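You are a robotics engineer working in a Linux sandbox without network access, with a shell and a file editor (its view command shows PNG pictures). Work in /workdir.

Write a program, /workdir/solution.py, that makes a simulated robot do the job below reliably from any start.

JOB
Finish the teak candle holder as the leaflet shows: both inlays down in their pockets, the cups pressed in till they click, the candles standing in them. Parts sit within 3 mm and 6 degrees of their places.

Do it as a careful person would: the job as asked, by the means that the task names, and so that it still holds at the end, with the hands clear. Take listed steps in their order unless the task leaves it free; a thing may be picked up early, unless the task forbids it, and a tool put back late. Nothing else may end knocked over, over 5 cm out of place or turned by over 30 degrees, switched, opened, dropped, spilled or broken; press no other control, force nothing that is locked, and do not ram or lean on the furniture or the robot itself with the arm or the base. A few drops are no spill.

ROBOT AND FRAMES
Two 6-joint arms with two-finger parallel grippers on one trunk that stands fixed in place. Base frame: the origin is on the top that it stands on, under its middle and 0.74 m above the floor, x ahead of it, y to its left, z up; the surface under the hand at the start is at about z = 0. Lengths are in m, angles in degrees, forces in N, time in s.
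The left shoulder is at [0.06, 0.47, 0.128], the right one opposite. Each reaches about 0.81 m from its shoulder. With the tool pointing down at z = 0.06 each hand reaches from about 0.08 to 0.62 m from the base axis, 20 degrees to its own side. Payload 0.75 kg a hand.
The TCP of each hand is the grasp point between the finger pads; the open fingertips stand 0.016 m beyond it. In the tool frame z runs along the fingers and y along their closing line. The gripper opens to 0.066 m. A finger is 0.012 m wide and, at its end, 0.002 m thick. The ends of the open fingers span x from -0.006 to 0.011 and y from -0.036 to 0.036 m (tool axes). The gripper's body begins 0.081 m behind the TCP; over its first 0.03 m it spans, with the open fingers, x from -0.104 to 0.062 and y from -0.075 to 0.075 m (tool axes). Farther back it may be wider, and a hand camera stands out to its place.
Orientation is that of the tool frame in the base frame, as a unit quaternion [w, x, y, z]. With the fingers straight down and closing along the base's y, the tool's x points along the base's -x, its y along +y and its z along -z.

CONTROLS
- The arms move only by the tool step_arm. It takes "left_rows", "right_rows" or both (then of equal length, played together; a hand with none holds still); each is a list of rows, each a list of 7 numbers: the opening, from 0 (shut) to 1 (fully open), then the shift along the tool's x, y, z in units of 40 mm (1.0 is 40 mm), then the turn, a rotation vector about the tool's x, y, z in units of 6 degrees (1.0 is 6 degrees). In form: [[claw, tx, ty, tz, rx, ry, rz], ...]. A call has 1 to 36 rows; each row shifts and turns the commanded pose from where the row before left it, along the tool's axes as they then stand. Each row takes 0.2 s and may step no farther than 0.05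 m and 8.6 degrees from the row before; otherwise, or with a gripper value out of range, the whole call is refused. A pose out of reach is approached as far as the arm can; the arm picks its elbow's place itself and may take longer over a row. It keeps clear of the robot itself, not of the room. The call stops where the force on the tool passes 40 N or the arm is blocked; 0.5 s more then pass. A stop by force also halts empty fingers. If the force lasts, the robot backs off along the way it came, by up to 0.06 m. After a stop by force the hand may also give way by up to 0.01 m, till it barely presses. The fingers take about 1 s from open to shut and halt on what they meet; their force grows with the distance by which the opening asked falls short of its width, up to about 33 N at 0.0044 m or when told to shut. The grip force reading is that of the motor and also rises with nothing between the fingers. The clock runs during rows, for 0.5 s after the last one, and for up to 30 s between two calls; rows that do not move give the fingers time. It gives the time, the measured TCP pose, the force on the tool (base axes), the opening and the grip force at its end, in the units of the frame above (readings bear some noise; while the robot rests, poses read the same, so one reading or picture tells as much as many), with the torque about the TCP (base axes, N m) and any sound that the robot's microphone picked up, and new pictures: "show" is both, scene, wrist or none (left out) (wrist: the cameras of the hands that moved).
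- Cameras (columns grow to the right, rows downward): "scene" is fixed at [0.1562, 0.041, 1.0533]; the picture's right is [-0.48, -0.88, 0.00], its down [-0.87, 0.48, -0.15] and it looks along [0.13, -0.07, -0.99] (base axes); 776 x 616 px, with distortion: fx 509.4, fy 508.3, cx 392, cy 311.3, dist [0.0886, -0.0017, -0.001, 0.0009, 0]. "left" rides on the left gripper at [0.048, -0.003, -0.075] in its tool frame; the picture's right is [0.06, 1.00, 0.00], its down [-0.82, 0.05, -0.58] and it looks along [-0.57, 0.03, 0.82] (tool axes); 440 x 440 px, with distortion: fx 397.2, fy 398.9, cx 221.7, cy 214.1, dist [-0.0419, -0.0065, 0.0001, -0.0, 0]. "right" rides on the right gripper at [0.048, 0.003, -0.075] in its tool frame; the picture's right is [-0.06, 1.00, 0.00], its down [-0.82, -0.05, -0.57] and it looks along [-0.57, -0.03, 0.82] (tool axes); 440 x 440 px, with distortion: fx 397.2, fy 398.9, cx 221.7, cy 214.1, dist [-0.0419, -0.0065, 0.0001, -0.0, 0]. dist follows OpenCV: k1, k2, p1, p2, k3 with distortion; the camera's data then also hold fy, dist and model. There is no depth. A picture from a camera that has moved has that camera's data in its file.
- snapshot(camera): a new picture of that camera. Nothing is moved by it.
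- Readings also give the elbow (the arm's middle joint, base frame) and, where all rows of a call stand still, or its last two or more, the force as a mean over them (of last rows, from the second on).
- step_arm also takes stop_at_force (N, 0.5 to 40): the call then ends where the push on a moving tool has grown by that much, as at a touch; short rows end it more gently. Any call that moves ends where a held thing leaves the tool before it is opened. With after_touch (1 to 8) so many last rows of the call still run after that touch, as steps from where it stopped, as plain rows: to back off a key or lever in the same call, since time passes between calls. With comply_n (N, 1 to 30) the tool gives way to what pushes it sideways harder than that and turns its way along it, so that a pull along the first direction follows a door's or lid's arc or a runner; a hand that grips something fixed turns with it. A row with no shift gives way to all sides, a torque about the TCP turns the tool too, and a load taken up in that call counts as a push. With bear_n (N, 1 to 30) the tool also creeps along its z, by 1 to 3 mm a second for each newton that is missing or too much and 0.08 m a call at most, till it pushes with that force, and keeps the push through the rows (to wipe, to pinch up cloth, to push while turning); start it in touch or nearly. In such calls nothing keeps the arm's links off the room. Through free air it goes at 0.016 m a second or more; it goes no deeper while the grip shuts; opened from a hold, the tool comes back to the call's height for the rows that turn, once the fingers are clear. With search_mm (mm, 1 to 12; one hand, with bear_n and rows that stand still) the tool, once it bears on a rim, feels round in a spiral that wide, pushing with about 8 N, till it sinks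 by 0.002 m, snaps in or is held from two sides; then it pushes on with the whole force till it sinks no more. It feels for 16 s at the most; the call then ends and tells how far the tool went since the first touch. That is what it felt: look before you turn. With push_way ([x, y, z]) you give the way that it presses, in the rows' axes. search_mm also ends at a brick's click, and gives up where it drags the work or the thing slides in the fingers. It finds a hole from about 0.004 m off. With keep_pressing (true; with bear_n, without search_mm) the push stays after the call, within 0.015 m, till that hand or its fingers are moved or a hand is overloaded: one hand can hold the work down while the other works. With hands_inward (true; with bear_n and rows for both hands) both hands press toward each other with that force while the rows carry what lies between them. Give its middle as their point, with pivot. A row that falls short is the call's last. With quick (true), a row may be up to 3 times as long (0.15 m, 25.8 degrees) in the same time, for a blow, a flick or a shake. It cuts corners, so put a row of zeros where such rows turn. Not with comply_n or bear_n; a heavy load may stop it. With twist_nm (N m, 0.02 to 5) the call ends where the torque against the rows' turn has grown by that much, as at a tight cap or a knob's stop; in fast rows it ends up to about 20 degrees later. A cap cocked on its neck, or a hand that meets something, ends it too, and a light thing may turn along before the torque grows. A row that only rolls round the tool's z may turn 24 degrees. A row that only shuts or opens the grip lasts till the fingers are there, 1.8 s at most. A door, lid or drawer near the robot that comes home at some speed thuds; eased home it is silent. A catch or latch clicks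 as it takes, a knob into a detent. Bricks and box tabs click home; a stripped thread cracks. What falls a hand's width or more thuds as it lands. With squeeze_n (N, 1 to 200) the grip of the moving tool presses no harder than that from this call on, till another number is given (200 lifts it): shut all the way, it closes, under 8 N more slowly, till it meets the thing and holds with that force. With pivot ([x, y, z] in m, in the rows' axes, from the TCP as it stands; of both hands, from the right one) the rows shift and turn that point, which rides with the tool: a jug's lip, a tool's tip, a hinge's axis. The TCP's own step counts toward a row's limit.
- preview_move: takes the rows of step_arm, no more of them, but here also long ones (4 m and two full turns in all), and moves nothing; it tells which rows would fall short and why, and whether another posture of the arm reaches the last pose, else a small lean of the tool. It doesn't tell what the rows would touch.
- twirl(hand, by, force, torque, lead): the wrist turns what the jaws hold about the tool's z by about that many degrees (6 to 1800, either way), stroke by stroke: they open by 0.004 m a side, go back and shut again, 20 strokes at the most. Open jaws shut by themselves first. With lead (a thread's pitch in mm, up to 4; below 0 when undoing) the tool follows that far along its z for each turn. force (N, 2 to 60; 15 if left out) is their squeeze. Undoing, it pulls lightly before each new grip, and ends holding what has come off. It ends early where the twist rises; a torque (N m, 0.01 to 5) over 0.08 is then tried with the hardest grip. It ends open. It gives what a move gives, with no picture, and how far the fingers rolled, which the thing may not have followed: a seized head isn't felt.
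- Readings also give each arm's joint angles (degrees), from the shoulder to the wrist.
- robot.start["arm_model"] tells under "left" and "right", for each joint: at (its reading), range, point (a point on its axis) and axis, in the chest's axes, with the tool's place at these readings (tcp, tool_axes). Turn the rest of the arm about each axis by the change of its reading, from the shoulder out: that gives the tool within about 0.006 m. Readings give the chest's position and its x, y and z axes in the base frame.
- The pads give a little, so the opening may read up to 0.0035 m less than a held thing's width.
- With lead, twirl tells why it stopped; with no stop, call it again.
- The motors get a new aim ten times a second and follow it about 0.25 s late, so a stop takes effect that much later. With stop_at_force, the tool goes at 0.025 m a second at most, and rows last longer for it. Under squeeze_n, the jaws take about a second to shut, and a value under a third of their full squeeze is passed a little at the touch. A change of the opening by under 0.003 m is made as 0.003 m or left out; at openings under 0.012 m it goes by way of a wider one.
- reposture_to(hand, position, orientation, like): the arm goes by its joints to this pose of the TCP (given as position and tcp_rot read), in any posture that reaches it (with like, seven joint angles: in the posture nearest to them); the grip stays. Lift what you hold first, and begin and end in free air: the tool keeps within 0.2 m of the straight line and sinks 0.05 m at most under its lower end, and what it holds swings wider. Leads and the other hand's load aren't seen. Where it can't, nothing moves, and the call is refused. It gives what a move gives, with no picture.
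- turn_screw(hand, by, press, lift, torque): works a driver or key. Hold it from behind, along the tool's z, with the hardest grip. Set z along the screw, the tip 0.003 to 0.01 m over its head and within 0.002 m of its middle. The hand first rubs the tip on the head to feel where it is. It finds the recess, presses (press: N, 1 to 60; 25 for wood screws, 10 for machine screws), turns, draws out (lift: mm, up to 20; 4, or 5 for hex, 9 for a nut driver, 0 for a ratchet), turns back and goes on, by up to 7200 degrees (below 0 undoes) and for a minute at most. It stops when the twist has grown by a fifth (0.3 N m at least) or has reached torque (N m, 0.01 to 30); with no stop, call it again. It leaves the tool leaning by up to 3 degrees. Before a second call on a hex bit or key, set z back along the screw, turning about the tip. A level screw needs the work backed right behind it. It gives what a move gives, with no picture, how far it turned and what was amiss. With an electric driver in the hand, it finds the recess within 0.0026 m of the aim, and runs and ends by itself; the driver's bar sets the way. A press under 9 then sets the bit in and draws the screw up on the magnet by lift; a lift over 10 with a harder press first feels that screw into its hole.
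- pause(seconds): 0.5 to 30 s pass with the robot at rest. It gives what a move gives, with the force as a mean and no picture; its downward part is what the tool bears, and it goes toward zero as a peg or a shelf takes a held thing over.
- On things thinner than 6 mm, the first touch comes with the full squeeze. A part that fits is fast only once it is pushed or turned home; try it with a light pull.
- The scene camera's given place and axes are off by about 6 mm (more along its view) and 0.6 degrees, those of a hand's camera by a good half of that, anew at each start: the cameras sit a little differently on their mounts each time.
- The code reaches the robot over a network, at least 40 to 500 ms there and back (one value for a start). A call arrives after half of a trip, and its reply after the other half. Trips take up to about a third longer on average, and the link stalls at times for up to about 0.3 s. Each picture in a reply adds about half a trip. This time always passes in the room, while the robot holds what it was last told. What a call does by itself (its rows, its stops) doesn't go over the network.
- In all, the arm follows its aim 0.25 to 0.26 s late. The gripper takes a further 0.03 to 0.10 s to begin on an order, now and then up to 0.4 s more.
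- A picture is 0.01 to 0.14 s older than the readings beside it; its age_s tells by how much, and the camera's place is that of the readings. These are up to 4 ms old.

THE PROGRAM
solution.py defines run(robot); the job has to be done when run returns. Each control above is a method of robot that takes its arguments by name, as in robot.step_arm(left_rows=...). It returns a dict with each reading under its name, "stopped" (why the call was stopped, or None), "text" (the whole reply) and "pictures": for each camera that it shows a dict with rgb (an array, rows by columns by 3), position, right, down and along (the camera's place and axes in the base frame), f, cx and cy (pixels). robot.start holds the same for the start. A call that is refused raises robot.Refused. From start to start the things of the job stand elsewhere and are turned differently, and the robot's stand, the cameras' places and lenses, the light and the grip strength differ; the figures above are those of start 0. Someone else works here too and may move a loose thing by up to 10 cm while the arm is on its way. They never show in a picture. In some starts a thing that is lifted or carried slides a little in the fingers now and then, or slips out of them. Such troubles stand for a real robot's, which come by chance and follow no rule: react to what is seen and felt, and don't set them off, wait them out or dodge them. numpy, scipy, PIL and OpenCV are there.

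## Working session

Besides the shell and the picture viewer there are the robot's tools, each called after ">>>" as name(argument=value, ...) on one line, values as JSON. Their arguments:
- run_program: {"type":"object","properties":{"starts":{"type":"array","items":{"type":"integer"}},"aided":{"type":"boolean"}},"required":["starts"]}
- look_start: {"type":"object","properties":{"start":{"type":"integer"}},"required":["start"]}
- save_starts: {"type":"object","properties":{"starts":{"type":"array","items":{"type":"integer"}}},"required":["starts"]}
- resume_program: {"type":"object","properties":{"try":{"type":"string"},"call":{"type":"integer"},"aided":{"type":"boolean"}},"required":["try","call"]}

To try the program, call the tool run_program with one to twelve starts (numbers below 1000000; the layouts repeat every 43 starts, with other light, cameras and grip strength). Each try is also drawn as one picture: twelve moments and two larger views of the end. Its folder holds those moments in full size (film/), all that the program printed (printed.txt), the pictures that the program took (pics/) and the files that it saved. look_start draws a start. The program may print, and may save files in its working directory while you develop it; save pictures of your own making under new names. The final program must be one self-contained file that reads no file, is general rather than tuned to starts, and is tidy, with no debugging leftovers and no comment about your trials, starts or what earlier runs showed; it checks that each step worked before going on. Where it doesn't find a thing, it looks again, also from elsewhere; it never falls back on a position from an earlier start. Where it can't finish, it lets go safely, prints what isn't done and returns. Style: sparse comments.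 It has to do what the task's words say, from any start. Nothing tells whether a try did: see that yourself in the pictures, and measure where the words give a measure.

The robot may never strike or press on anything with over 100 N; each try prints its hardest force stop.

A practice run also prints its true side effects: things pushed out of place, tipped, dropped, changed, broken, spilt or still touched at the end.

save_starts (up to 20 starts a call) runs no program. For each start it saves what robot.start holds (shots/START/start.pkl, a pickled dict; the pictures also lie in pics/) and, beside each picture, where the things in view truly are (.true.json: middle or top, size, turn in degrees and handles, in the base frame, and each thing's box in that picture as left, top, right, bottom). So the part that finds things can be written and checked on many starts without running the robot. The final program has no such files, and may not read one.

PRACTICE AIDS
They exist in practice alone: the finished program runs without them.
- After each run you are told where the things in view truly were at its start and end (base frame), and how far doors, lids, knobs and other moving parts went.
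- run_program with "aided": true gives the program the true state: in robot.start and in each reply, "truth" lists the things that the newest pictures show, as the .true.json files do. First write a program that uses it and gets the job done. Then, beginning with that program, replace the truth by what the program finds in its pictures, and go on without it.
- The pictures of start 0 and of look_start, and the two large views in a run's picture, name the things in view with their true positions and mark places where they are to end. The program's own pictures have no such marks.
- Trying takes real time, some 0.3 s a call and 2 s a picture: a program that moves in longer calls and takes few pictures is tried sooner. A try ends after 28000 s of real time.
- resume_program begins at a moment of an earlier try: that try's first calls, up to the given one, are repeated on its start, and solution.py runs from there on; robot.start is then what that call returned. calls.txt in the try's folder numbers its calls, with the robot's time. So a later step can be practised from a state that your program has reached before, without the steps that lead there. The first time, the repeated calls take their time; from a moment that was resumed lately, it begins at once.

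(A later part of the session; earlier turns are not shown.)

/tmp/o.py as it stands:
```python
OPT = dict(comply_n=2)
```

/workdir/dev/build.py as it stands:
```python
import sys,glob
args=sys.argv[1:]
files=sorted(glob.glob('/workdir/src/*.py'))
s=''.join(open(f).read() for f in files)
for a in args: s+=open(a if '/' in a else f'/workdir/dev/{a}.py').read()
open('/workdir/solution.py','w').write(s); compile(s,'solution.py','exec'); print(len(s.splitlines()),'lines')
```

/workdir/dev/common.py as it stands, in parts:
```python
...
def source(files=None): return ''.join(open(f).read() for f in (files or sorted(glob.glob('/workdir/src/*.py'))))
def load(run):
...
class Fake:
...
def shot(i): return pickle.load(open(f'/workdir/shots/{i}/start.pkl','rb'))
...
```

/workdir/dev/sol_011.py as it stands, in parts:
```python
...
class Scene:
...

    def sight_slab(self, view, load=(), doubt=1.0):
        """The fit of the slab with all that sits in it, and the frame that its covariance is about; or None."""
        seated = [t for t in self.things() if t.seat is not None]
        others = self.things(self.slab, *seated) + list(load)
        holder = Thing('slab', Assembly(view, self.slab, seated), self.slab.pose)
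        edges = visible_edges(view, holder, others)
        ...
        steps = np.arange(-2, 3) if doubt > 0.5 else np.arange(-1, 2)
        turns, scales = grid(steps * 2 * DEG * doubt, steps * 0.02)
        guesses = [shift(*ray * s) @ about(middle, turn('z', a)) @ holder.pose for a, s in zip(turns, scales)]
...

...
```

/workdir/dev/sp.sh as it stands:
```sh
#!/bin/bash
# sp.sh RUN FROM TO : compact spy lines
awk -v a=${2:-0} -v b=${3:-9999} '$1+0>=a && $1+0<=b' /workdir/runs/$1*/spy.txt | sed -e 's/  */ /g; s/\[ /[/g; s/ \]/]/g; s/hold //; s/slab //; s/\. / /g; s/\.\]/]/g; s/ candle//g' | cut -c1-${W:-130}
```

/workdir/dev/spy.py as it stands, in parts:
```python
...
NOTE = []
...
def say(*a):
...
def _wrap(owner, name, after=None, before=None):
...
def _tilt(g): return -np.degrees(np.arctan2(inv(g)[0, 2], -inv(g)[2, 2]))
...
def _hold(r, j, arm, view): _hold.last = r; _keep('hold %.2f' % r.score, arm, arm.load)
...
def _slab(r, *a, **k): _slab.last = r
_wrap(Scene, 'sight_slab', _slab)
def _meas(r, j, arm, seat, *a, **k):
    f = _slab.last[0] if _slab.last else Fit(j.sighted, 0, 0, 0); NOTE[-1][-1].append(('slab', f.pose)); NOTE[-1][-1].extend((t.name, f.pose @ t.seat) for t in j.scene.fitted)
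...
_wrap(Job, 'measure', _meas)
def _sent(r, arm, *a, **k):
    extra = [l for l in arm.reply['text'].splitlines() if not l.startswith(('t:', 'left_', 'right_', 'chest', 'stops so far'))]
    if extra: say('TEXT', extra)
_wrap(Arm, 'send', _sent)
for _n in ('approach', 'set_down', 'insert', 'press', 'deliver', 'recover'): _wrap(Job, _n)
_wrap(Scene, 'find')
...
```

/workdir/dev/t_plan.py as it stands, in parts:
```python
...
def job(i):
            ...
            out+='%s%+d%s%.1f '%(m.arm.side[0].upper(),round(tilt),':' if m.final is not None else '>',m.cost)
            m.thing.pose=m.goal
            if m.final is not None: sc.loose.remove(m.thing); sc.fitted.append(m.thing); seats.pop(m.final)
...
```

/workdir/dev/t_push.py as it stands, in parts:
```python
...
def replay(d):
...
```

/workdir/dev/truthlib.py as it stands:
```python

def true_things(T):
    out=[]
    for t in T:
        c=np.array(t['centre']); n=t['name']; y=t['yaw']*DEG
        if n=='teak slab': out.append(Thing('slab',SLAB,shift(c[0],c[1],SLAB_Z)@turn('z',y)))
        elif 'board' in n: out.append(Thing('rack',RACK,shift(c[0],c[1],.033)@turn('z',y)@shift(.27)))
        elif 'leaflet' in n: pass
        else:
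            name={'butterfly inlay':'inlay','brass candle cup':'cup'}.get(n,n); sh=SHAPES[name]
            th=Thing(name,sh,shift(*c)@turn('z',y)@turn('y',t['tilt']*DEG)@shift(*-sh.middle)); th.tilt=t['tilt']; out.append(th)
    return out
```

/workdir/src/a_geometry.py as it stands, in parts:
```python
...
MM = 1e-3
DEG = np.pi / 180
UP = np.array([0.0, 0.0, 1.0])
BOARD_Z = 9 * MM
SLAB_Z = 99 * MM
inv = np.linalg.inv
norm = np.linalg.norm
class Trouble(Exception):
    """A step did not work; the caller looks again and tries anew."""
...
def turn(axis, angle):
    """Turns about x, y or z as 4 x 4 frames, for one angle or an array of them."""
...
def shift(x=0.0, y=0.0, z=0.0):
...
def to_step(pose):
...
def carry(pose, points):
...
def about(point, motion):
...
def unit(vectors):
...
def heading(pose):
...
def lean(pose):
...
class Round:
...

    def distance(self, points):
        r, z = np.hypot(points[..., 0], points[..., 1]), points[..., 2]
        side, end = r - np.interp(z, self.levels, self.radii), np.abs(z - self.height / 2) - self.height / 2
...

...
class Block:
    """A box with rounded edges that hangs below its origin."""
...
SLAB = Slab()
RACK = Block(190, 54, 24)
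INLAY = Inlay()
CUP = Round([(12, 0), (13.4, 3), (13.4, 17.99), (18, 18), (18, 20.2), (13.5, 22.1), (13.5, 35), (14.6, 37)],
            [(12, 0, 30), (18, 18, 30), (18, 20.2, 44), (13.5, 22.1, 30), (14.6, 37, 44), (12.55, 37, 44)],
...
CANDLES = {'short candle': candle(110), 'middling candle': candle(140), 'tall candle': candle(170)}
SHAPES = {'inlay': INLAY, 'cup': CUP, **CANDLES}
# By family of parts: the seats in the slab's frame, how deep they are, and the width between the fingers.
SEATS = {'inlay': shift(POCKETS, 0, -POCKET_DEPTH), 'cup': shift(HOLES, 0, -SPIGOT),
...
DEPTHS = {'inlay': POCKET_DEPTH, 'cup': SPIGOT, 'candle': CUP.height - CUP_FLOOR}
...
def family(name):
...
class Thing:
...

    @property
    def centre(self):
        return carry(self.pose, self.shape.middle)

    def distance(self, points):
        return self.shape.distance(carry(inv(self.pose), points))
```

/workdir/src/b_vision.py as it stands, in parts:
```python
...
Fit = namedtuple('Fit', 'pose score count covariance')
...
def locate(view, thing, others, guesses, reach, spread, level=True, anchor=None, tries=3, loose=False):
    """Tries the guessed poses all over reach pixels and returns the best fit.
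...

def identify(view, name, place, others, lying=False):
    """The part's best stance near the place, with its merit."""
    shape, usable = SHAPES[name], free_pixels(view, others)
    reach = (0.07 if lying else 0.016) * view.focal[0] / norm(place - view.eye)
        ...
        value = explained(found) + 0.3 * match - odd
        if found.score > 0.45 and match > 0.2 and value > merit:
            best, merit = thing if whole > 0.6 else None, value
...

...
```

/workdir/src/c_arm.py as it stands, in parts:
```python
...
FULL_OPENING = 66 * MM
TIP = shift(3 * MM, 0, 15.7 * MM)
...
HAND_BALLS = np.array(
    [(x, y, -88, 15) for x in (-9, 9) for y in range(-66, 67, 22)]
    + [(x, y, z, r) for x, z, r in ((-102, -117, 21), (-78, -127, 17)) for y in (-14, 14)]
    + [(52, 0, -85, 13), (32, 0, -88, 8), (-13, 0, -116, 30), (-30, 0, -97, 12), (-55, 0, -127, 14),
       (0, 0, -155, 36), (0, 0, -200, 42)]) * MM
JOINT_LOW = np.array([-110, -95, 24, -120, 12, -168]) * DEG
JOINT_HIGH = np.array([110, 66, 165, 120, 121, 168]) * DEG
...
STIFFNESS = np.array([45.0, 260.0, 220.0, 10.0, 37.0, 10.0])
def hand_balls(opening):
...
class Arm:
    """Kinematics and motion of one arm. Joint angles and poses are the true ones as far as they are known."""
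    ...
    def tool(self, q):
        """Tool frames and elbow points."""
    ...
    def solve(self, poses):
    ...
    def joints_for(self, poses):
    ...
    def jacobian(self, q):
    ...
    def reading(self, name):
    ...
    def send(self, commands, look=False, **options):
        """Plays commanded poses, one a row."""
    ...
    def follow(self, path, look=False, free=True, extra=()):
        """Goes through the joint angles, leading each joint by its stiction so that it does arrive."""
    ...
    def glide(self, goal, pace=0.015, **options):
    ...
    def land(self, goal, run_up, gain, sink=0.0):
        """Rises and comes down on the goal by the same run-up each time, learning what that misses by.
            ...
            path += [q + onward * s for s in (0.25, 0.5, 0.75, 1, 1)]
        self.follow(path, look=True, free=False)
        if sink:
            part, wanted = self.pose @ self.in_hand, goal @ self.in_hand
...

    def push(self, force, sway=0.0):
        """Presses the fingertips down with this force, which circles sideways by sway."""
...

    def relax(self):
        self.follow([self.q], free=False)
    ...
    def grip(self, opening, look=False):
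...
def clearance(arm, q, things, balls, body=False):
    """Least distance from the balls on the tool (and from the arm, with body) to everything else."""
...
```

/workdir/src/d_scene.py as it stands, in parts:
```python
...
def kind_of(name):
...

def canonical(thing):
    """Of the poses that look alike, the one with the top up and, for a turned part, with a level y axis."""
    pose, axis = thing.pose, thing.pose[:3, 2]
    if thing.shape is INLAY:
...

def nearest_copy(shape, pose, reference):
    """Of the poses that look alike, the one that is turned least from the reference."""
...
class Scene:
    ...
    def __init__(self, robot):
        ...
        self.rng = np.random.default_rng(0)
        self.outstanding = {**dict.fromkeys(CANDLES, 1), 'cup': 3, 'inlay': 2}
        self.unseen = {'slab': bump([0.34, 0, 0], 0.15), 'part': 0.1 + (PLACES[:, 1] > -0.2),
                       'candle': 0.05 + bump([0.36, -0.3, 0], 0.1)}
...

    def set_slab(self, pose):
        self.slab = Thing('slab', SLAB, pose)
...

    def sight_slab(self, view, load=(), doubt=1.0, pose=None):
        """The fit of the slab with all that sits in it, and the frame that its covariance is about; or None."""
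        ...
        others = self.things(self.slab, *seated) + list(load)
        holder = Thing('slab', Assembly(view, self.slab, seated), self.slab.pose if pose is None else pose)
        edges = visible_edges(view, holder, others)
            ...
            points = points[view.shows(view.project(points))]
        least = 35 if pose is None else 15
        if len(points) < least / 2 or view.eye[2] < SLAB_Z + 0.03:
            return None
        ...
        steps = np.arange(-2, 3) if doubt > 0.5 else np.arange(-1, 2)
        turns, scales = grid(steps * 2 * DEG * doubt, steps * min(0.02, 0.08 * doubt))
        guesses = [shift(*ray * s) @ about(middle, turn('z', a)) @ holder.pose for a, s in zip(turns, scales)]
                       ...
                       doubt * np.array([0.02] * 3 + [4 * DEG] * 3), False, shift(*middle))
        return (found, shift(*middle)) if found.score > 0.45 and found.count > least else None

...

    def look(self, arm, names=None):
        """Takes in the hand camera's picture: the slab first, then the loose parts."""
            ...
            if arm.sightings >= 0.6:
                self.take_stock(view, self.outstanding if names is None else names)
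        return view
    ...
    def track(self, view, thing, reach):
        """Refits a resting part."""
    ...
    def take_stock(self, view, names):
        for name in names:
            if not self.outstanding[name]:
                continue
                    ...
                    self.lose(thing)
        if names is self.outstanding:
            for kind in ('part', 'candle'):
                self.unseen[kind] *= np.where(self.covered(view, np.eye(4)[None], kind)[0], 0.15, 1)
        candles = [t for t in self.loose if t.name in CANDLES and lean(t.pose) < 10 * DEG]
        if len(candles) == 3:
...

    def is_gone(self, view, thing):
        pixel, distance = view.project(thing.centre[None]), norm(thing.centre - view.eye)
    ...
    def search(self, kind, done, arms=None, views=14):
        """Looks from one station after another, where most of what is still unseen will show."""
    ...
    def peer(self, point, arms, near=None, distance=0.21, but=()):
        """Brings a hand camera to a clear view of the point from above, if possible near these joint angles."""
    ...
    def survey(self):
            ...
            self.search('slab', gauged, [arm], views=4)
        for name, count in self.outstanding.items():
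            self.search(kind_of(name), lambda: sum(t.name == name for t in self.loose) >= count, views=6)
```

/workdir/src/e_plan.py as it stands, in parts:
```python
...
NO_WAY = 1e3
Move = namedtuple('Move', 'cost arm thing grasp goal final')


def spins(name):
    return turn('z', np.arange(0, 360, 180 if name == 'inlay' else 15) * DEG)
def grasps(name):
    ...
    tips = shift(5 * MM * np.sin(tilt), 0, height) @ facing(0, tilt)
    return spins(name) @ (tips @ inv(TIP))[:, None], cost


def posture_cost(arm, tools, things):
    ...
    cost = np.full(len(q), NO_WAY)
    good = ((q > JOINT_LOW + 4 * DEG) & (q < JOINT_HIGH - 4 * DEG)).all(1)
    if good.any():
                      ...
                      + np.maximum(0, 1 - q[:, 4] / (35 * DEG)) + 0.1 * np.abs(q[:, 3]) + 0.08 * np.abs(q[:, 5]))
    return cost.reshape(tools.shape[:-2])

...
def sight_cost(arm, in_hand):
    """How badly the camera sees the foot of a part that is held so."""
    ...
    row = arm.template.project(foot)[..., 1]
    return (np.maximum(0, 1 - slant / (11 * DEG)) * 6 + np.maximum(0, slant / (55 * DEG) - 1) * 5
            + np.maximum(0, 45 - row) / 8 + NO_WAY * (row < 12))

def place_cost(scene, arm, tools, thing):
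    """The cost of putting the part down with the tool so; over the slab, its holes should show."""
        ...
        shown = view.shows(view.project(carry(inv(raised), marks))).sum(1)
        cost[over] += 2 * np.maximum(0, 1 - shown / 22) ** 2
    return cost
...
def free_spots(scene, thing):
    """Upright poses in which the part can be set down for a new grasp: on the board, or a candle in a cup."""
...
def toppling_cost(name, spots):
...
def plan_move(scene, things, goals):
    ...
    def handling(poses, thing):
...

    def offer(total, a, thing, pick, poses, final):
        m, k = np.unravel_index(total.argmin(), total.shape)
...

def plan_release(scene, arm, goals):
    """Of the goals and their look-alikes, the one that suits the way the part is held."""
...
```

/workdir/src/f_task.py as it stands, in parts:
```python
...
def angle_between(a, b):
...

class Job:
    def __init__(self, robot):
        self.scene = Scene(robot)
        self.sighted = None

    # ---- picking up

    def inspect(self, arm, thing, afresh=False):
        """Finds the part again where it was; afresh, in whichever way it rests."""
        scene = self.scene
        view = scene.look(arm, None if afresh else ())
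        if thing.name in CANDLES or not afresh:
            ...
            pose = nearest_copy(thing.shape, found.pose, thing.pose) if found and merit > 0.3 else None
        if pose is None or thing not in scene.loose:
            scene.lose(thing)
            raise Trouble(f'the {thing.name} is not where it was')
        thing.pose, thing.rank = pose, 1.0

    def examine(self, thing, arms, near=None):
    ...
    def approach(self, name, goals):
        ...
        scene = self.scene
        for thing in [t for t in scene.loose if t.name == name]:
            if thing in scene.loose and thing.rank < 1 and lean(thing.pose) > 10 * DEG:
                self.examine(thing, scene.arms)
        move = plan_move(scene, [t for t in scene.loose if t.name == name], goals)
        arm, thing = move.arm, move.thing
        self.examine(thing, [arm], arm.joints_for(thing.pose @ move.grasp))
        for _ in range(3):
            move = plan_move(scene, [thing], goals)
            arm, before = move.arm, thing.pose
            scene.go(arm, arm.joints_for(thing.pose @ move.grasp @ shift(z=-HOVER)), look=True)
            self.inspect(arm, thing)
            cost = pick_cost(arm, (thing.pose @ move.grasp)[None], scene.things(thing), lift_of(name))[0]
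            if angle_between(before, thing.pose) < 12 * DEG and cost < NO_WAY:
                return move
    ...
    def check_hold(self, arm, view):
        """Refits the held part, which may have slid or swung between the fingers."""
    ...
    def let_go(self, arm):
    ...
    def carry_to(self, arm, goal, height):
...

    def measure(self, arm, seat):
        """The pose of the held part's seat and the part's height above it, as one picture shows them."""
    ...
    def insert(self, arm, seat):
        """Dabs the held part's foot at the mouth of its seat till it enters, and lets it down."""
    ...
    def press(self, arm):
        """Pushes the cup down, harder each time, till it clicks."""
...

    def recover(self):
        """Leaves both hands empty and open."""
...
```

View /workdir/pics/z.png

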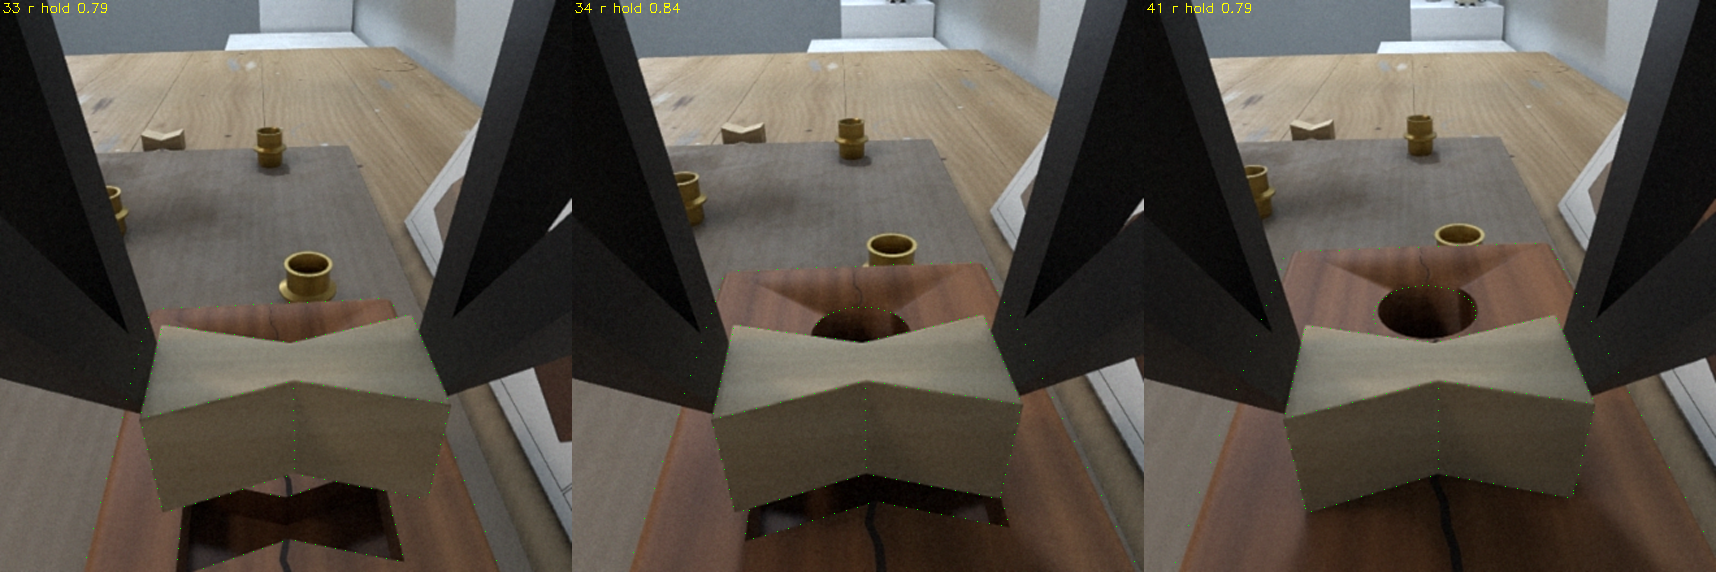

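```bash
cd /workdir && cat > dev/t_bias1.py <<'E'
import sys; sys.path.insert(0,'dev')
from common import *
exec(source()); np.set_printoptions(precision=1)
d=glob.glob(f'runs/{sys.argv[1]}*')[0]
L=pickle.load(open(d+'/log.pkl','rb')); N=pickle.load(open(d+'/note.pkl','rb'))
for call,tag,side,pose,mount,op,things in N:
    if not tag.startswith('hold') or len(things)<2 or not int(sys.argv[2])<=call<=int(sys.argv[3]): continue
    (name,P),(_,S)=things[:2]; T=L[call][2].get('truth',[]); sl=[t for t in T if t['name']=='teak slab']
    c=carry(P,SHAPES[name].middle); t=min([t for t in T if name in t['name']],key=lambda t:norm(t['centre']-c))
    print(call,'part',(c-t['centre'])*1e3,'slab',(S[:3,3]-[*sl[0]['centre'][:2],.099])*1e3,'tilt',to_step(S@turn('z',-heading(S)))[3:5]/DEG,'yaw %.1f'%(heading(S)/DEG),sl[0]['yaw'],'true part',t['centre'],t['tilt'])
E
python3 dev/t_bias1.py 013_start51 33 39; python3 dev/t_bias1.py 013_start47 71 76; dev/sp.sh 013_start47 53 57 | cut -c1-80;  dev/sp.sh 013_start47 71 87 | cut -c1-80
```

```text
33 part [-2.   0.6 -2.1] slab [-3.   0.1 -1.3] tilt [ 0.1 -0. ] yaw -89.8 -89.0 true part [0.448, -0.145, 0.137] 0
34 part [-2.1 -0.  -1.1] slab [-3.1 -0.3 -0.7] tilt [ 0.2 -0.1] yaw -89.7 -89.0 true part [0.445, -0.141, 0.117] 1
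35 part [-2.8 -0.1 -0.8] slab [-3.  -0.8 -0.8] tilt [ 0.3 -0.1] yaw -89.6 -89.0 true part [0.448, -0.143, 0.109] 1
36 part [-2.2  0.2 -1.3] slab [-2.6 -1.3 -0.8] tilt [ 0.4 -0.1] yaw -89.5 -89.0 true part [0.447, -0.144, 0.111] 1
37 part [-2.5  0.3 -1.3] slab [-2.1 -2.6 -0.3] tilt [ 0.5 -0.2] yaw -89.3 -89.0 true part [0.448, -0.145, 0.111] 1
38 part [-2.3 -0.7 -1.2] slab [-2.6 -3.3 -0.6] tilt [ 0.6 -0.2] yaw -89.3 -89.0 true part [0.447, -0.145, 0.111] 1
39 part [-2.8  0.  -1.3] slab [-3.3 -3.5 -0.9] tilt [ 0.7 -0.1] yaw -89.4 -89.0 true part [0.447, -0.146, 0.111] 1
71 part [-0.1 -0.9  0.2] slab [ 0.  -1.  -0.8] tilt [ 0.1 -0.2] yaw -58.4 120.0 true part [0.415, -0.017, 0.139] 1
72 part [ 0.  -1.1  0.8] slab [-3.2 -2.9  0.1] tilt [-0.1 -0.3] yaw -58.7 120.0 true part [0.414, -0.012, 0.117] 1
73 part [-0.  -0.9  0.8] slab [-3.2 -3.7 -0.4] tilt [-0.1 -0.3] yaw -58.6 120.0 true part [0.416, -0.013, 0.117] 1
74 part [-0.  -1.3  0.2] slab [-2.4 -4.1 -0.6] tilt [-0.1 -0.3] yaw -58.7 120.0 true part [0.415, -0.014, 0.118] 1
75 part [-0.4 -1.4  1. ] slab [-2.2 -5.  -1. ] tilt [ 0.  -0.2] yaw -58.6 120.0 true part [0.414, -0.011, 0.117] 0
76 part [-0.4 -0.4  0.9] slab [-2.  -5.9 -1.1] tilt [ 0.1 -0.2] yaw -58.4 120.0 true part [0.416, -0.014, 0.117] 0
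 53 miss [0.2 -0.6 13.1 -0 -0.1 -0] 0.80 0.87/277 Fz 4.8 tip [0.4 0 23.1] -0.1
 54 miss [0.4 -0.6 12.7 -0.4 -1.3 -0] 0.80 0.86/277 Fz 12.7 tip [0.5 -0.5 22.8] 
 55 push 7 3 [2.4 1.1 3.2]
 55 miss [-8.5 6.1 2.6 -0.3 0.9 0] 0.81 0.00/0 Fz 3.2 tip [1 -0.1 22.4] 0.5
 56 miss [-8 6.6 2.4 -0.3 0.3 0] 0.79 0.00/0 Fz 12.0 tip [1 -0.1 22.4] 0.5
 57 TEXT ['heard: snap']
 57 push 18 0.0 [1.5 -2.4 20.1]
 71 miss [4.9 -5.5 40.5 -0.6 -0 -0] 0.78 0.67/55 Fz 2.4 tip [10.5 -0 22.2] 20.1
 72 miss [0.1 -0 18.2 -0.6 0.7 0] 0.84 0.56/107 Fz 1.7 tip [10.6 -0 22.2] 20.2
 73 miss [1.3 1.8 18.7 -0 0.2 0] 0.84 0.54/106 Fz 10.0 tip [11.3 -0.2 21.8] 21.1
 74 miss [1.5 -0.1 19.3 0.5 -0.6 0] 0.81 0.52/92 Fz 9.1 tip [11.7 -0.1 20.9] 21.
 75 miss [-3 0.4 19.4 0.1 0.3 -0] 0.82 0.54/98 Fz 10.6 tip [12.2 -0.2 20.7] 22.8
 76 miss [-0.9 1.4 19.5 0.2 -0.1 0] 0.83 0.48/86 Fz 11.0 tip [12.6 -0.2 20.4] 23
 77 miss [-1.8 -0.1 19.5 -0.1 -0.1 -0] 0.82 0.45/84 Fz 11.9 tip [13 -0.3 20.1] 2
 78 miss [0 -0.5 19.5 0.3 -0.1 -0] 0.83 0.47/79 Fz 10.2 tip [13.4 -0.3 19.9] 25.
 79 miss [-0.7 0.3 19.7 0.2 -0.1 -0] 0.82 0.49/76 Fz 11.6 tip [13.7 -0.3 19.7] 2
 80 miss [-1.4 -0.3 19.8 0 -0.2 -0] 0.81 0.00/0 Fz 9.9 tip [14 -0.3 19.5] 26.7
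 81 miss [1.2 -3.6 20.4 0.3 0 -0] 0.82 0.49/68 Fz 10.5 tip [14.4 -0.3 19.3] 27.6
 82 miss [-3.8 3.2 12.9 0.1 -0.2 0] 0.84 0.00/0 Fz 2.7 tip [14.4 -0.4 19.4] 27.6
 83 miss [-3.4 1.1 3 -0.1 -0.9 0] 0.87 0.46/133 Fz 4.6 tip [14.3 -0.5 19.3] 27.6
 84 miss [-2.9 1.1 2.7 0.2 -1.1 -0] 0.88 0.47/129 Fz 10.2 tip [14.7 -0.5 19.1] 2
 85 push 7 3 [2.6 -6.6 9.6]
 85 miss [-3.8 0.9 2.7 0.3 -1.3 -0] 0.85 0.47/131 Fz 9.6 tip [14.6 -0.6 19] 28.2
 86 TEXT ['heard: snap']
 86 push 18 0.0 [8.5 -10.6 17.3]
```

```bash
cd /workdir
cat > dev/mk7.py <<'E'
import sys; sys.path.insert(0,'dev')
from t_push import *
D={}
for s,c in ((52,135),(51,207),(47,54),(44,114)):
    d=f'runs/013_start{s}'; e=replay(d)[c]; L=pickle.load(open(d+'/log.pkl','rb'))
    a=Arm(Fake(shot(s) if s<60 else None),e['side'])
    D[round(L[c][2]['t'])]=dict(side=a.side,shoulder=a.shoulder.tolist(),upper=float(a.upper),fore=float(a.fore),hand=float(a.hand),crank=float(a.crank),c=e['c'].tolist())
open('dev/arms7.py','w').write('\nARMS = '+repr(D)+'''
def revive(robot):
    d = ARMS[min(ARMS, key=lambda t: abs(t - robot.start['t']))]; a = Arm.__new__(Arm); a.__dict__.update(d)
    a.shoulder = np.array(a.shoulder); a.robot = robot; a.reply = robot.start; a.error = np.zeros(9); a.claw = 0.0; a.clicks = 0
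    a.command = a.tool(np.array(d['c']))[0]; return a
''')
E
python3 dev/mk7.py; cat > dev/e7.py <<'E'

def run(robot):
    np.set_printoptions(precision=1, suppress=True)
    arm = revive(robot); P = arm.pose; q0 = arm.q; c0 = arm.solve(arm.command)
    def tell(tag): print(tag, (arm.pose - P)[:3, 3] * 1e3, to_step(arm.pose @ inv(P))[3:] / DEG, np.array(arm.reading('ft_force')), arm.reply.get('heard') or '')
    J = arm.jacobian(q0); lever = P[:3, :3] @ TIP[:3, 3]; f = np.zeros(3); hold = np.zeros(6)
    for k in range(8):
        f = f - (9 if k == 0 else 4.5) * UP
        if k:
            f = f + GAIN * np.array(arm.reading('ft_force')) * [1, 1, 0]
            hold += HOLD * (q0 - arm.q)
        c = c0 + hold + np.r_[f, np.cross(lever, f)] @ J / STIFFNESS
        arm.send([arm.tool(c)[0]] * 2); tell(f.round())
        if arm.clicks: break
    arm.send([arm.tool(c0 + arm.q - q0)[0]] * 2); tell('ease')
    arm.grip(1); arm.grip(1); tell('open')
E
echo "GAIN, HOLD = 0.35, 0.0" > /tmp/o.py; python3 dev/build.py arms7 e7 /tmp/o.py
```

```text
1702 lines
```

>>> resume_program(try="013_start51", call=207)

```text
start 51: the program ran to its end; ended at 651 s after 7 calls; force stops 0; side effects: none; picture: runs/018_start51/film.png
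truly, at the start (base frame, m): teak slab middle [0.448, -0.19, 0.054], turned -89.0 degrees; butterfly inlay middle [0.225, 0.114, 0.021], turned 23.0 degrees; butterfly inlay middle [0.321, 0.423, 0.012], turned 85.0 degrees; short candle middle [0.372, -0.283, 0.064], turned -90.0 degrees; middling candle middle [0.372, -0.348, 0.079], turned -90.0 degrees; tall candle middle [0.373, -0.218, 0.094], turned -90.0 degrees; brass candle cup middle [0.313, 0.182, 0.028], turned -134.0 degrees; brass candle cup middle [0.469, 0.06, 0.028], turned 95.0 degrees; brass candle cup middle [0.45, 0.337, 0.028], turned 130.0 degrees; candle work board middle [0.374, -0.013, 0.017], turned -90.0 degrees; candle holder leaflet middle [0.662, -0.015, 0.133], turned -90.0 degrees
truly, at the end (base frame, m): teak slab middle [0.443, -0.189, 0.054], turned -88.0 degrees; butterfly inlay middle [0.442, -0.142, 0.099], turned 92.0 degrees; butterfly inlay middle [0.446, -0.237, 0.099], turned -88.0 degrees; short candle middle [0.372, -0.283, 0.064], turned -90.0 degrees; middling candle middle [0.372, -0.348, 0.079], turned -90.0 degrees; tall candle middle [0.373, -0.218, 0.094], turned -91.0 degrees; brass candle cup middle [0.443, -0.189, 0.1], turned -116.0 degrees; brass candle cup middle [0.447, -0.284, 0.1], turned 106.0 degrees; brass candle cup middle [0.44, -0.094, 0.1], turned 50.0 degrees; candle work board middle [0.374, -0.013, 0.017], turned -90.0 degrees; candle holder leaflet middle [0.662, -0.015, 0.133], turned -90.0 degrees
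[ 0.  0. -9.] [-1.1  1.2 -0.2] [ 0.7 -0.3 -0.2] [ 0.4 -1.5  2.8] 
[  0.  -1. -14.] [-2.   1.9 -0.4] [ 1.1 -0.5 -0.3] [0.  0.9 6.5] 
[  0.  -0. -18.] [-2.6  2.6 -0.7] [ 1.5 -0.7 -0.5] [ 3.6 -6.7 11.3] 
[  1.  -3. -22.] [-3.1  3.1 -2.1] [ 1.9 -0.9 -0.6] [ 10.2 -13.3  20.3] snap
ease [-3.   3.5 -1.7] [ 1.7 -0.8 -0.6] [  9.3 -12.9   0.3] 
open [-4.   4.1 -1.9] [ 2.  -0.6 -0.7] [ 0.3  1.4 -2.7]
```

>>> resume_program(try="013_start52", call=135)

```text
start 52: the program ran to its end; ended at 424 s after 6 calls; force stops 0; side effects: none; picture: runs/019_start52/film.png
truly, at the start (base frame, m): teak slab middle [0.46, -0.062, 0.054], turned 111.0 degrees; butterfly inlay middle [0.465, 0.263, 0.021], turned 151.0 degrees; butterfly inlay middle [0.206, 0.234, 0.021], turned 162.0 degrees; short candle middle [0.373, -0.337, 0.064], turned -89.0 degrees; middling candle middle [0.374, -0.402, 0.079], turned -89.0 degrees; tall candle middle [0.372, -0.272, 0.094], turned -89.0 degrees; brass candle cup middle [0.226, -0.177, 0.028], turned -178.0 degrees; brass candle cup middle [0.447, 0.15, 0.028], turned 7.0 degrees; brass candle cup middle [0.212, 0.158, 0.028], turned -91.0 degrees; candle work board middle [0.369, -0.067, 0.017], turned -89.0 degrees; candle holder leaflet middle [0.668, -0.029, 0.133], turned -90.0 degrees
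truly, at the end (base frame, m): teak slab middle [0.46, -0.062, 0.054], turned 111.0 degrees; butterfly inlay middle [0.477, -0.107, 0.099], turned 111.0 degrees; butterfly inlay middle [0.443, -0.018, 0.099], turned 110.0 degrees; middling candle middle [0.374, -0.402, 0.079], turned -89.0 degrees; tall candle middle [0.372, -0.272, 0.094], turned -89.0 degrees; brass candle cup middle [0.46, -0.062, 0.1], turned 59.0 degrees; brass candle cup middle [0.426, 0.026, 0.1], turned -90.0 degrees; candle work board middle [0.369, -0.067, 0.017], turned -89.0 degrees; candle holder leaflet middle [0.668, -0.029, 0.133], turned -90.0 degrees
[ 0.  0. -9.] [-0.4 -0.2 -0.2] [-1.2 -1.1  0.7] [6.7 6.6 8.7] 
[  2.   2. -14.] [-0.3 -0.1 -0.4] [-1.5 -1.6  0.8] [ 2.5  4.  11.2] 
[  3.   4. -18.] [ 0.2  0.5 -2.1] [-1.8 -2.1  0.9] [ 2.9  4.2 17.1] snap
ease [ 0.2  0.5 -2.2] [-1.8 -2.1  0.9] [10.   7.4  0.2] 
open [ 0.7  0.4 -2.1] [-1.7 -2.3  0.9] [5.5 4.9 2.3]
```

```bash
cd /workdir
cat > dev/ed.py <<'E'
A,B,C,D,P,F=['/workdir/src/'+n+'.py' for n in 'a_geometry b_vision c_arm d_scene e_plan f_task'.split()]
def sub(path, old, new, n=1):
    s=open(path).read()
    assert s.count(old)>=1 and (n==0 or s.count(old)==n), (path, old, s.count(old))
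    open(path,'w').write(s.replace(old,new))
def span(path, start, end, new):
    s=open(path).read(); assert s.count(start)==1,(start,s.count(start)); a=s.index(start); b=s.index(end,a+1) if end else len(s)
    open(path,'w').write(s[:a]+new+s[b:])
E
python3 - <<'E'
import sys; sys.path.insert(0,'dev')
from ed import *
span(C,'    def push(self','    def relax','''    def press(self):
        """Presses the fingertips down harder and harder, easing off sideways forces. True after a click."""
        pose, command, clicks = self.pose, self.solve(self.command) - self.q, self.clicks
        slopes, lever, force = self.jacobian(self.q), pose[:3, :3] @ TIP[:3, 3], -9 * UP
        for _ in range(10):
            sunk = self.joints_for(shift(z=self.pose[2, 3] - pose[2, 3]) @ pose)
            bend = np.r_[force, np.cross(lever, force)] @ slopes / STIFFNESS
            try:
                self.send([self.tool(sunk + command + bend)[0]] * 2)
            except Trouble:
                break
            felt = np.array(self.reading('ft_force'))
            if self.clicks > clicks or felt[2] > 33:
                break
            force = force + 0.35 * felt * [1, 1, 0] - np.clip(35 - norm(felt), 0, 4.5) * UP
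        return self.clicks > clicks

''')
sub(C,'self.follow(path, look=True, free=False)\n        if sink:','self.follow(path, look=not sink, free=False)\n        if sink:')
sub(D,'def sight_slab(self, view, load=(), doubt=1.0, pose=None):','def sight_slab(self, view, load=(), doubt=1.0):')
sub(D,'self.slab.pose if pose is None else pose)','self.slab.pose)')
sub(D,'''        least = 35 if pose is None else 15
        if len(points) < least / 2 or''','''        if len(points) < 18 or''')
sub(D,'steps * min(0.02, 0.08 * doubt))','steps * 0.02)')
sub(D,'found.count > least else None','found.count > 30 else None')
sub(D,'''    def sight_slab(''','''    def doubt_slab(self):
        """Allows for the slab having slid."""
        self.covariance[18:, 18:] += np.diag([4 * MM, 4 * MM, 1.5 * DEG]) ** 2

    def sight_slab(''')
span(D,'''        pose, axis = thing.pose''' if 0 else 'def canonical(thing)','def nearest_copy','''def flipped(pose):
    return pose @ about(INLAY.middle, turn('y', np.pi))


def canonical(thing):
    """Of the poses that look alike, the one with the top up and, for a turned part, with a level y axis."""
    pose, axis = thing.pose, thing.pose[:3, 2]
    if thing.shape is INLAY:
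        return flipped(pose) if axis[2] < 0 else pose
    return shift(*pose[:3, 3]) @ turn('z', np.arctan2(axis[1], axis[0])) @ turn('y', lean(pose))


''')
# candles in a row
sub(B,'''def identify(view, name, place, others, lying=False):
    """The part's best stance near the place, with its merit."""
''','''def identify(view, name, place, others, lying=False, expected=False):
    """The part's best stance near the place, with its merit. Where it is expected, its colour need not tell."""
''')
sub(B,'''        if found.score > 0.45 and match > 0.2 and value > merit:''','''        if found.score > 0.45 and match > (0.03 if expected else 0.2) and value > merit:''')
span(D,'''        candles = [t for t in self.loose if t.name in CANDLES and lean''','    def is_gone','''        self.find_rack(view)

    def find_rack(self, view):
        """The candles start in a row, so two of them tell where the third may stand."""
        candles = [t for t in self.loose if t.name in CANDLES and t.pose[2, 3] < 0.04 and lean(t.pose) < 10 * DEG]
        if self.rack is None and len(candles) == 2:
            name, = set(CANDLES) - {t.name for t in candles}
            a, b = (t.pose[:3, 3] * [1, 1, 0] for t in candles)
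            step = RACK_PITCH * unit(b - a)
            places = [(a + b) / 2] if norm(b - a) > 1.5 * RACK_PITCH else [a - step, b + step]
            thing, merit = max((identify(view, name, p, self.things(), expected=True) for p in places),
                               key=lambda found: found[1])
            if thing and merit > 0.3:
                thing.rank = merit - norm(thing.centre - view.eye)
                candles.append(thing)
                self.loose.append(thing)
        if len(candles) == 3:
            feet = np.array([t.pose[:2, 3] for t in candles])
            spans = norm(feet - np.median(feet, axis=0), axis=1)
            along = np.linalg.svd(feet - feet.mean(0))[2][0]
            if spans.max() < 1.5 * RACK_PITCH:
                pose = shift(*feet.mean(0), BOARD_Z + 2 * RACK.half[2]) @ turn('z', np.arctan2(along[1], along[0]))
                self.rack = Thing('rack', RACK, pose)
            elif self.rack is None:
                self.loose.remove(candles[spans.argmax()])

''')
sub(A,'RACK = Block(190, 54, 24)\n','RACK = Block(190, 54, 24)\nRACK_PITCH = 65 * MM\n')
sub(D,'''            self.search(kind_of(name), lambda: sum(t.name == name for t in self.loose) >= count, views=6)
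''','''            self.search(kind_of(name), lambda: sum(t.name == name for t in self.loose) >= count, views=6)
        if not self.search('candle', lambda: self.rack is not None):
            raise Trouble('the candles are not found')
''')
# planning
sub(P,"'cost arm thing grasp goal final'","'cost arm thing pose grasp goal final'")
sub(P,'''    return spins(name) @ (tips @ inv(TIP))[:, None], cost
''','''    tools = tips @ inv(TIP)
    free = (SHAPES[name].distance(carry(tools, HAND_BALLS[:, :3])) - HAND_BALLS[:, 3]).min(1) > 16 * MM
    return spins(name) @ tools[free, None], cost[free]
''')
span(P,'    good = ((q > JOINT_LOW + 4','    return cost.reshape','''    good = ((q > JOINT_LOW + DEG) & (q < JOINT_HIGH - DEG)).all(1)
    if good.any():
        q = q[good]
        balls = hand_balls(FULL_OPENING)
        near_tips = balls[:, 2] > 0
        tips, rest = clearance(arm, q, things, balls[near_tips]), clearance(arm, q, things, balls[~near_tips], True)
        spare = np.minimum(q - JOINT_LOW, JOINT_HIGH - q).min(1)
        cost[good] = (np.where((tips > 0.5 * MM) & (rest > 3 * MM), 0, NO_WAY) + 2 * shortfall(rest, 18 * MM)
                      + 16 * shortfall(rest, 8 * MM) + 10 * shortfall(spare, 6 * DEG)
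                      + shortfall(q[:, 2] - JOINT_LOW[2], 25 * DEG) + shortfall(q[:, 4], 35 * DEG)
                      + 0.1 * np.abs(q[:, 3]) + 0.08 * np.abs(q[:, 5]))
''')
sub(P,'''def spins(name):''','''def shortfall(value, enough):
    return np.maximum(0, 1 - value / enough)


def spins(name):''')
sub(P,'np.maximum(0, 1 - slant / (11 * DEG)) * 6','6 * shortfall(slant, 11 * DEG)')
sub(P,'np.maximum(0, 45 - row) / 8','5.5 * shortfall(row, 45)')
sub(P,'np.maximum(0, 1 - shown / 22) ** 2','shortfall(shown, 22) ** 2')
span(P,'    def offer(total','def plan_release','''    def offer(total, a, poses, final):
        m, k = np.unravel_index(total.argmin(), total.shape)
        moves.append(Move(total[m, k], scene.arms[a], thing, pose, frames[k, picks[a][k].argmin()], poses[m],
                          m if final else None))

    seeing = [sight_cost(arm, inv(frames[:, 0])) for arm in scene.arms]
    stands = [(t, t.pose) for t in things]
    stands += [(t, flipped(t.pose)) for t in things if name == 'inlay' and lean(t.pose) > 50 * DEG]
    for thing, pose in stands:
        picks = [cost[0] for cost in handling(pose[None], thing)]
        places = [place_cost(scene, arm, goals[:, None, None] @ frames, thing) for arm in scene.arms]
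        finish = [place.min(-1) + kind_cost + sight for place, sight in zip(places, seeing)]
        for a in range(2):
            offer(picks[a].min(-1) + finish[a], a, goals, True)
        detour = 4.0 if name in CANDLES else 1.3
        spots = free_spots(scene, thing)
        if min(move.cost for move in moves) > detour + 0.9 and len(spots):
            downs = handling(spots, thing)
            onward = np.min([(down.min(-1) + end.min(0)).min(1) for down, end in zip(downs, finish)], axis=0)
            onward += detour + 2 * norm(spots[:, :3, 3] - pose[:3, 3], axis=1) + toppling_cost(name, spots)
            for a in range(2):
                care = kind_cost + seeing[a] if name in CANDLES else 0.2 * kind_cost
                offer(picks[a].min(-1) + 0.5 * downs[a].min(-1) + care + onward[:, None], a, spots, False)
    best = min(moves, key=lambda move: move.cost)
    if best.cost >= NO_WAY / 4:
        raise Trouble(f'the {name} is out of reach')
    return best


''')
# job
sub(F,'        self.sighted = None\n\n    # ---- picking','\n    # ---- picking')
span(F,'        scene = self.scene\n        view = scene.look(arm, None if afresh','        if pose is None or thing not in','''        scene, before = self.scene, thing.pose
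        view = scene.look(arm, None if afresh else ())
        pose = scene.track(view, thing, 0.014) if thing.name in CANDLES or not afresh else None
        if pose is None and afresh:
            lying = thing.name in CANDLES and lean(before) > 45 * DEG
            found, merit = identify(view, thing.name, thing.ground, scene.things(thing), lying, thing.name in CANDLES)
            pose = found.pose if found and merit > 0.3 else None
''')
sub(F,'thing.pose, thing.rank = pose, 1.0','thing.pose, thing.rank = nearest_copy(thing.shape, pose, before), 1.0')
sub(A,'''    def distance(self, points):
        return self.shape.distance(''','''    @property
    def ground(self):
        """The place under the part; on the slab, as much higher as the slab is."""
        lowest = carry(self.pose, self.shape.hull)[:, 2].min()
        return np.r_[self.centre[:2], lowest - 6 * MM if lowest > SLAB_Z / 2 else 0]

    def distance(self, points):
        return self.shape.distance(''')
sub(F,'''        for thing in [t for t in scene.loose if t.name == name]:
            if thing in scene.loose and thing.rank < 1 and lean(thing.pose) > 10 * DEG:
                self.examine(thing, scene.arms)
''','''        for thing in [t for t in scene.loose if family(t.name) == family(name)]:
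            if thing in scene.loose and thing.rank < 1 and (name in CANDLES or lean(thing.pose) > 10 * DEG):
                self.examine(thing, scene.arms)
''')
sub(F,'arm.joints_for(thing.pose @ move.grasp))\n        for _','arm.joints_for(move.pose @ move.grasp))\n        for _')
sub(F,'''            arm, before = move.arm, thing.pose
''','''            arm, thing.pose = move.arm, move.pose
''')
sub(F,'angle_between(before, thing.pose)','angle_between(move.pose, thing.pose)')
span(F,'    def measure(self','    def recover','''    def sight_seat(self, arm, seat, home=None):
        """Refits the held part, and returns where the same picture shows its seat."""
        view = arm.view()
        self.check_hold(arm, view)
        sighting = self.scene.sight_slab(view, arm.load, 0.25)
        if sighting is None and home is None:
            raise Trouble('the slab does not show')
        home = home if sighting is None else sighting[0].pose @ seat
        return nearest_copy(arm.held.shape, home, arm.load[0].pose)

    def lower(self, arm, home):
        """Lets a part that has entered its seat down as far as it goes easily; returns the height that is left."""
        height = height_above(arm, home)
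        for _ in range(7):
            arm.glide(shift(z=-min(height + 4 * MM, 9 * MM)) @ arm.pose, pace=0.003, look=True, free=False)
            self.check_hold(arm, arm.view())
            before, height = height, height_above(arm, home)
            if height < (2.5 if arm.held.name == 'cup' else 1) * MM or before - height < 0.7 * MM:
                break
        return height

    def insert(self, arm, seat):
        """Dabs the held part's foot at the mouth of its seat, in a widening spiral, till it goes down."""
        scene, name = self.scene, arm.held.name
        depth, sink = DEPTHS[family(name)], 8 * MM
        self.carry_to(arm, plan_release(scene, arm, (scene.slab.pose @ seat)[None]), depth + 22 * MM)
        scene.look(arm, names=())
        home = self.sight_seat(arm, seat)
        run_up = arm.run_up(shift(z=depth) @ home @ inv(arm.in_hand))
        arm.land(shift(z=depth + 9 * MM) @ home @ inv(arm.in_hand), run_up, 1)
        for attempt in range(18):
            home = self.sight_seat(arm, seat, home)
            aside = 0.5 * MM * np.sqrt(max(0, attempt - 2)) * np.array([np.cos(2.4 * attempt), np.sin(2.4 * attempt)])
            arm.land(shift(*aside, depth + 3 * MM) @ home @ inv(arm.in_hand), run_up, 0.6, sink)
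            if height_above(arm, home) < depth - 2.5 * MM:
                if self.lower(arm, home) < {'inlay': 2.5 * MM, 'cup': 4 * MM}.get(name, depth - 12 * MM):
                    return
                sink = 12 * MM
            arm.glide(shift(z=depth + 12 * MM - height_above(arm, home)) @ arm.pose, 0.008, look=True, free=False)
        raise Trouble(f'the {name} does not go in')

    def shows_seated(self, arm, thing):
        view = self.scene.look(arm, names=())
        sighting = self.scene.sight_slab(view, doubt=0.25)
        home = (sighting[0].pose if sighting else self.scene.slab.pose) @ thing.seat
        found = locate(view, Thing(thing.name, thing.shape, home), self.scene.things(thing), [home],
                       0.004 * view.focal[0] / norm(thing.centre - view.eye), [2 * MM] * 3 + [2 * DEG] * 3, False)
        miss = to_step(inv(home) @ nearest_copy(thing.shape, found.pose, home))
        return found.score > 0.45 and found.count > 25 and norm(miss[:3]) < 3.5 * MM and norm(miss[3:]) < 5 * DEG

    def confirm(self, arm, thing):
        """Makes sure that a fitted part sits in its seat; if it does not, it counts as loose again."""
        scene = self.scene
        if self.shows_seated(arm, thing):
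            return
        for distance in (0.19, 0.24):
            if self.shows_seated(scene.peer(thing.centre, [arm], None, distance + thing.shape.span, [thing]), thing):
                return
        scene.fitted.remove(thing)
        scene.loose.append(thing)
        thing.seat, thing.rank = None, 0.0
        raise Trouble(f'the {thing.name} does not sit right')

    def fit_in(self, arm, seat):
        scene, thing = self.scene, arm.held
        self.insert(arm, seat)
        scene.doubt_slab()
        if thing.name == 'cup' and not arm.press():
            raise Trouble('the cup does not click')
        thing.seat, thing.pose = seat, scene.slab.pose @ seat
        scene.fitted.append(thing)
        self.let_go(arm)
        if thing.name == 'cup':
            scene.look(arm, names=())
        else:
            self.confirm(arm, thing)

''')
sub(F,'''class Job:''','''def height_above(arm, home):
    return (inv(home) @ arm.pose @ arm.in_hand)[2, 3]


class Job:''')
sub(D,'''        self.outstanding = {**dict.fromkeys(CANDLES, 1), 'cup': 3, 'inlay': 2}
''','')
sub(D,'''    def set_slab(self''','''    def outstanding(self, name):
        return COUNTS[name] - sum(t.name == name for t in self.fitted)

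    def set_slab(self''')
sub(D,'self.take_stock(view, self.outstanding if names is None else names)','self.take_stock(view, names)')
sub(D,'def look(self, arm, names=None):','def look(self, arm, names=COUNTS):')
sub(D,'if not self.outstanding[name]:','if not self.outstanding(name):')
sub(D,'if names is self.outstanding:','if names:')
sub(D,'in self.outstanding.items()','in COUNTS.items()')
sub(A,'''# By family''','''COUNTS = {**dict.fromkeys(CANDLES, 1), 'cup': 3, 'inlay': 2}
# By family''')
sub(F,'None if afresh else ()','COUNTS if afresh else ()')
S='/workdir/dev/spy.py'
span(S,'def _meas','def _sent','''def _line(tag, arm, home, more=''):
    say(' ', tag, to_step(inv(home) @ arm.pose @ arm.in_hand) * _U, more, 'Fz', arm.reading('ft_force')[2])
def _meas(r, j, arm, seat, *a, **k):
    f = _slab.last[0] if _slab.last else Fit(j.scene.slab.pose, 0, 0, 0); NOTE[-1][-1].append(('slab', f.pose)); NOTE[-1][-1].extend((t.name, f.pose @ t.seat) for t in j.scene.fitted)
    _meas.home = r; say('  see %.2f %.2f/%d' % (_hold.last.score, f.score, f.count), 'h %.1f' % (height_above(arm, r) * 1e3), 'tip', (inv(TIP) @ arm.in_hand)[:3, 3] * 1e3, '%.1f' % _tilt(inv(arm.in_hand)))
_wrap(Job, 'sight_seat', _meas)
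_wrap(Arm, 'land', lambda r, arm, goal, run_up, gain, sink=0: sink and _line('peck', arm, _meas.home))
_wrap(Job, 'lower', lambda r, j, arm, home: _line('low', arm, home))
_wrap(Arm, 'press', lambda r, arm: _line('press', arm, _meas.home, '%s %s' % (r, np.array(arm.reading('ft_force')))))
_wrap(Job, 'shows_seated', lambda r, j, arm, t: say('seated', t.name, r))
_wrap(Scene, 'calibrate', lambda r, *a: r or say('SURPRISE'))
''')
sub(S,"'insert', 'press', 'deliver'","'insert', 'confirm', 'deliver'")
sub(S,"if not l.startswith(('t:',","if not l.startswith(('t:', 'heard: snap', 'left joints', 'right joints',")
sub('/workdir/dev/t_plan.py',"m.thing.pose=m.goal","m.thing.pose=m.goal")
E
python3 dev/t_plan.py 3 7 22 34 40 4 9 20 24
```

```text
 3 | L+20:0.8 XXX| R+10:0.2 L+10:0.1 L+35:3.1 | R-7:2.1 | R+0:0.4 | R+0:0.8  10s
 7 | R+25:1.0 L+55>3.3 R+0:0.1 | L+15:1.5 L+20:1.6 L+20:1.7 | R+0>7.2 R-52:2.6 | R-52:2.5 | R+0:0.4  7s
22 | L+0:0.2 XXX| L+0:0.1 L+0:0.1 L+15:0.4 | R-60:2.7 | R-52:2.5 | R+7:0.5  5s
34 | L+25:1.5 L+0>2.3 R+0:0.1 | R+0:0.1 L+15:0.3 R+15:0.5 | XXX| R+0:0.0 | R-7:1.3  7s
40 | L+5:0.3 XXX| L+0:0.1 L+15:0.3 R+25:1.1 | R+0>6.5 L+15:1.6 | R+7:0.8 | R+0:0.1  7s
 4 | L+10:0.2 L+30:1.6 | L+0:0.0 L+20:0.5 L+0>2.5 R+10:0.5 | R-67:4.8 | R-52:2.5 | R-60:2.7  6s
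 9 | L+20:1.1 L+15>2.5 R+10:0.5 | L+15:0.3 R+5:0.3 L+35:1.8 | R+7>7.9 R-52:2.7 | R-52:3.0 | R-60:2.7  7s
20 | L-10:0.7 L+30:2.3 | L+5:0.2 L+20:0.8 L+50>3.0 R+10:0.2 | R+7>8.1 L-45:2.7 | R-52:3.0 | R-52:2.7  14s
24 | L+15:0.6 R+30:1.7 | L+5:0.1 R+10:0.3 L+25:1.1 | R+7>8.0 R-52:2.7 | R-52:2.8 | R-52:2.5  4s
```

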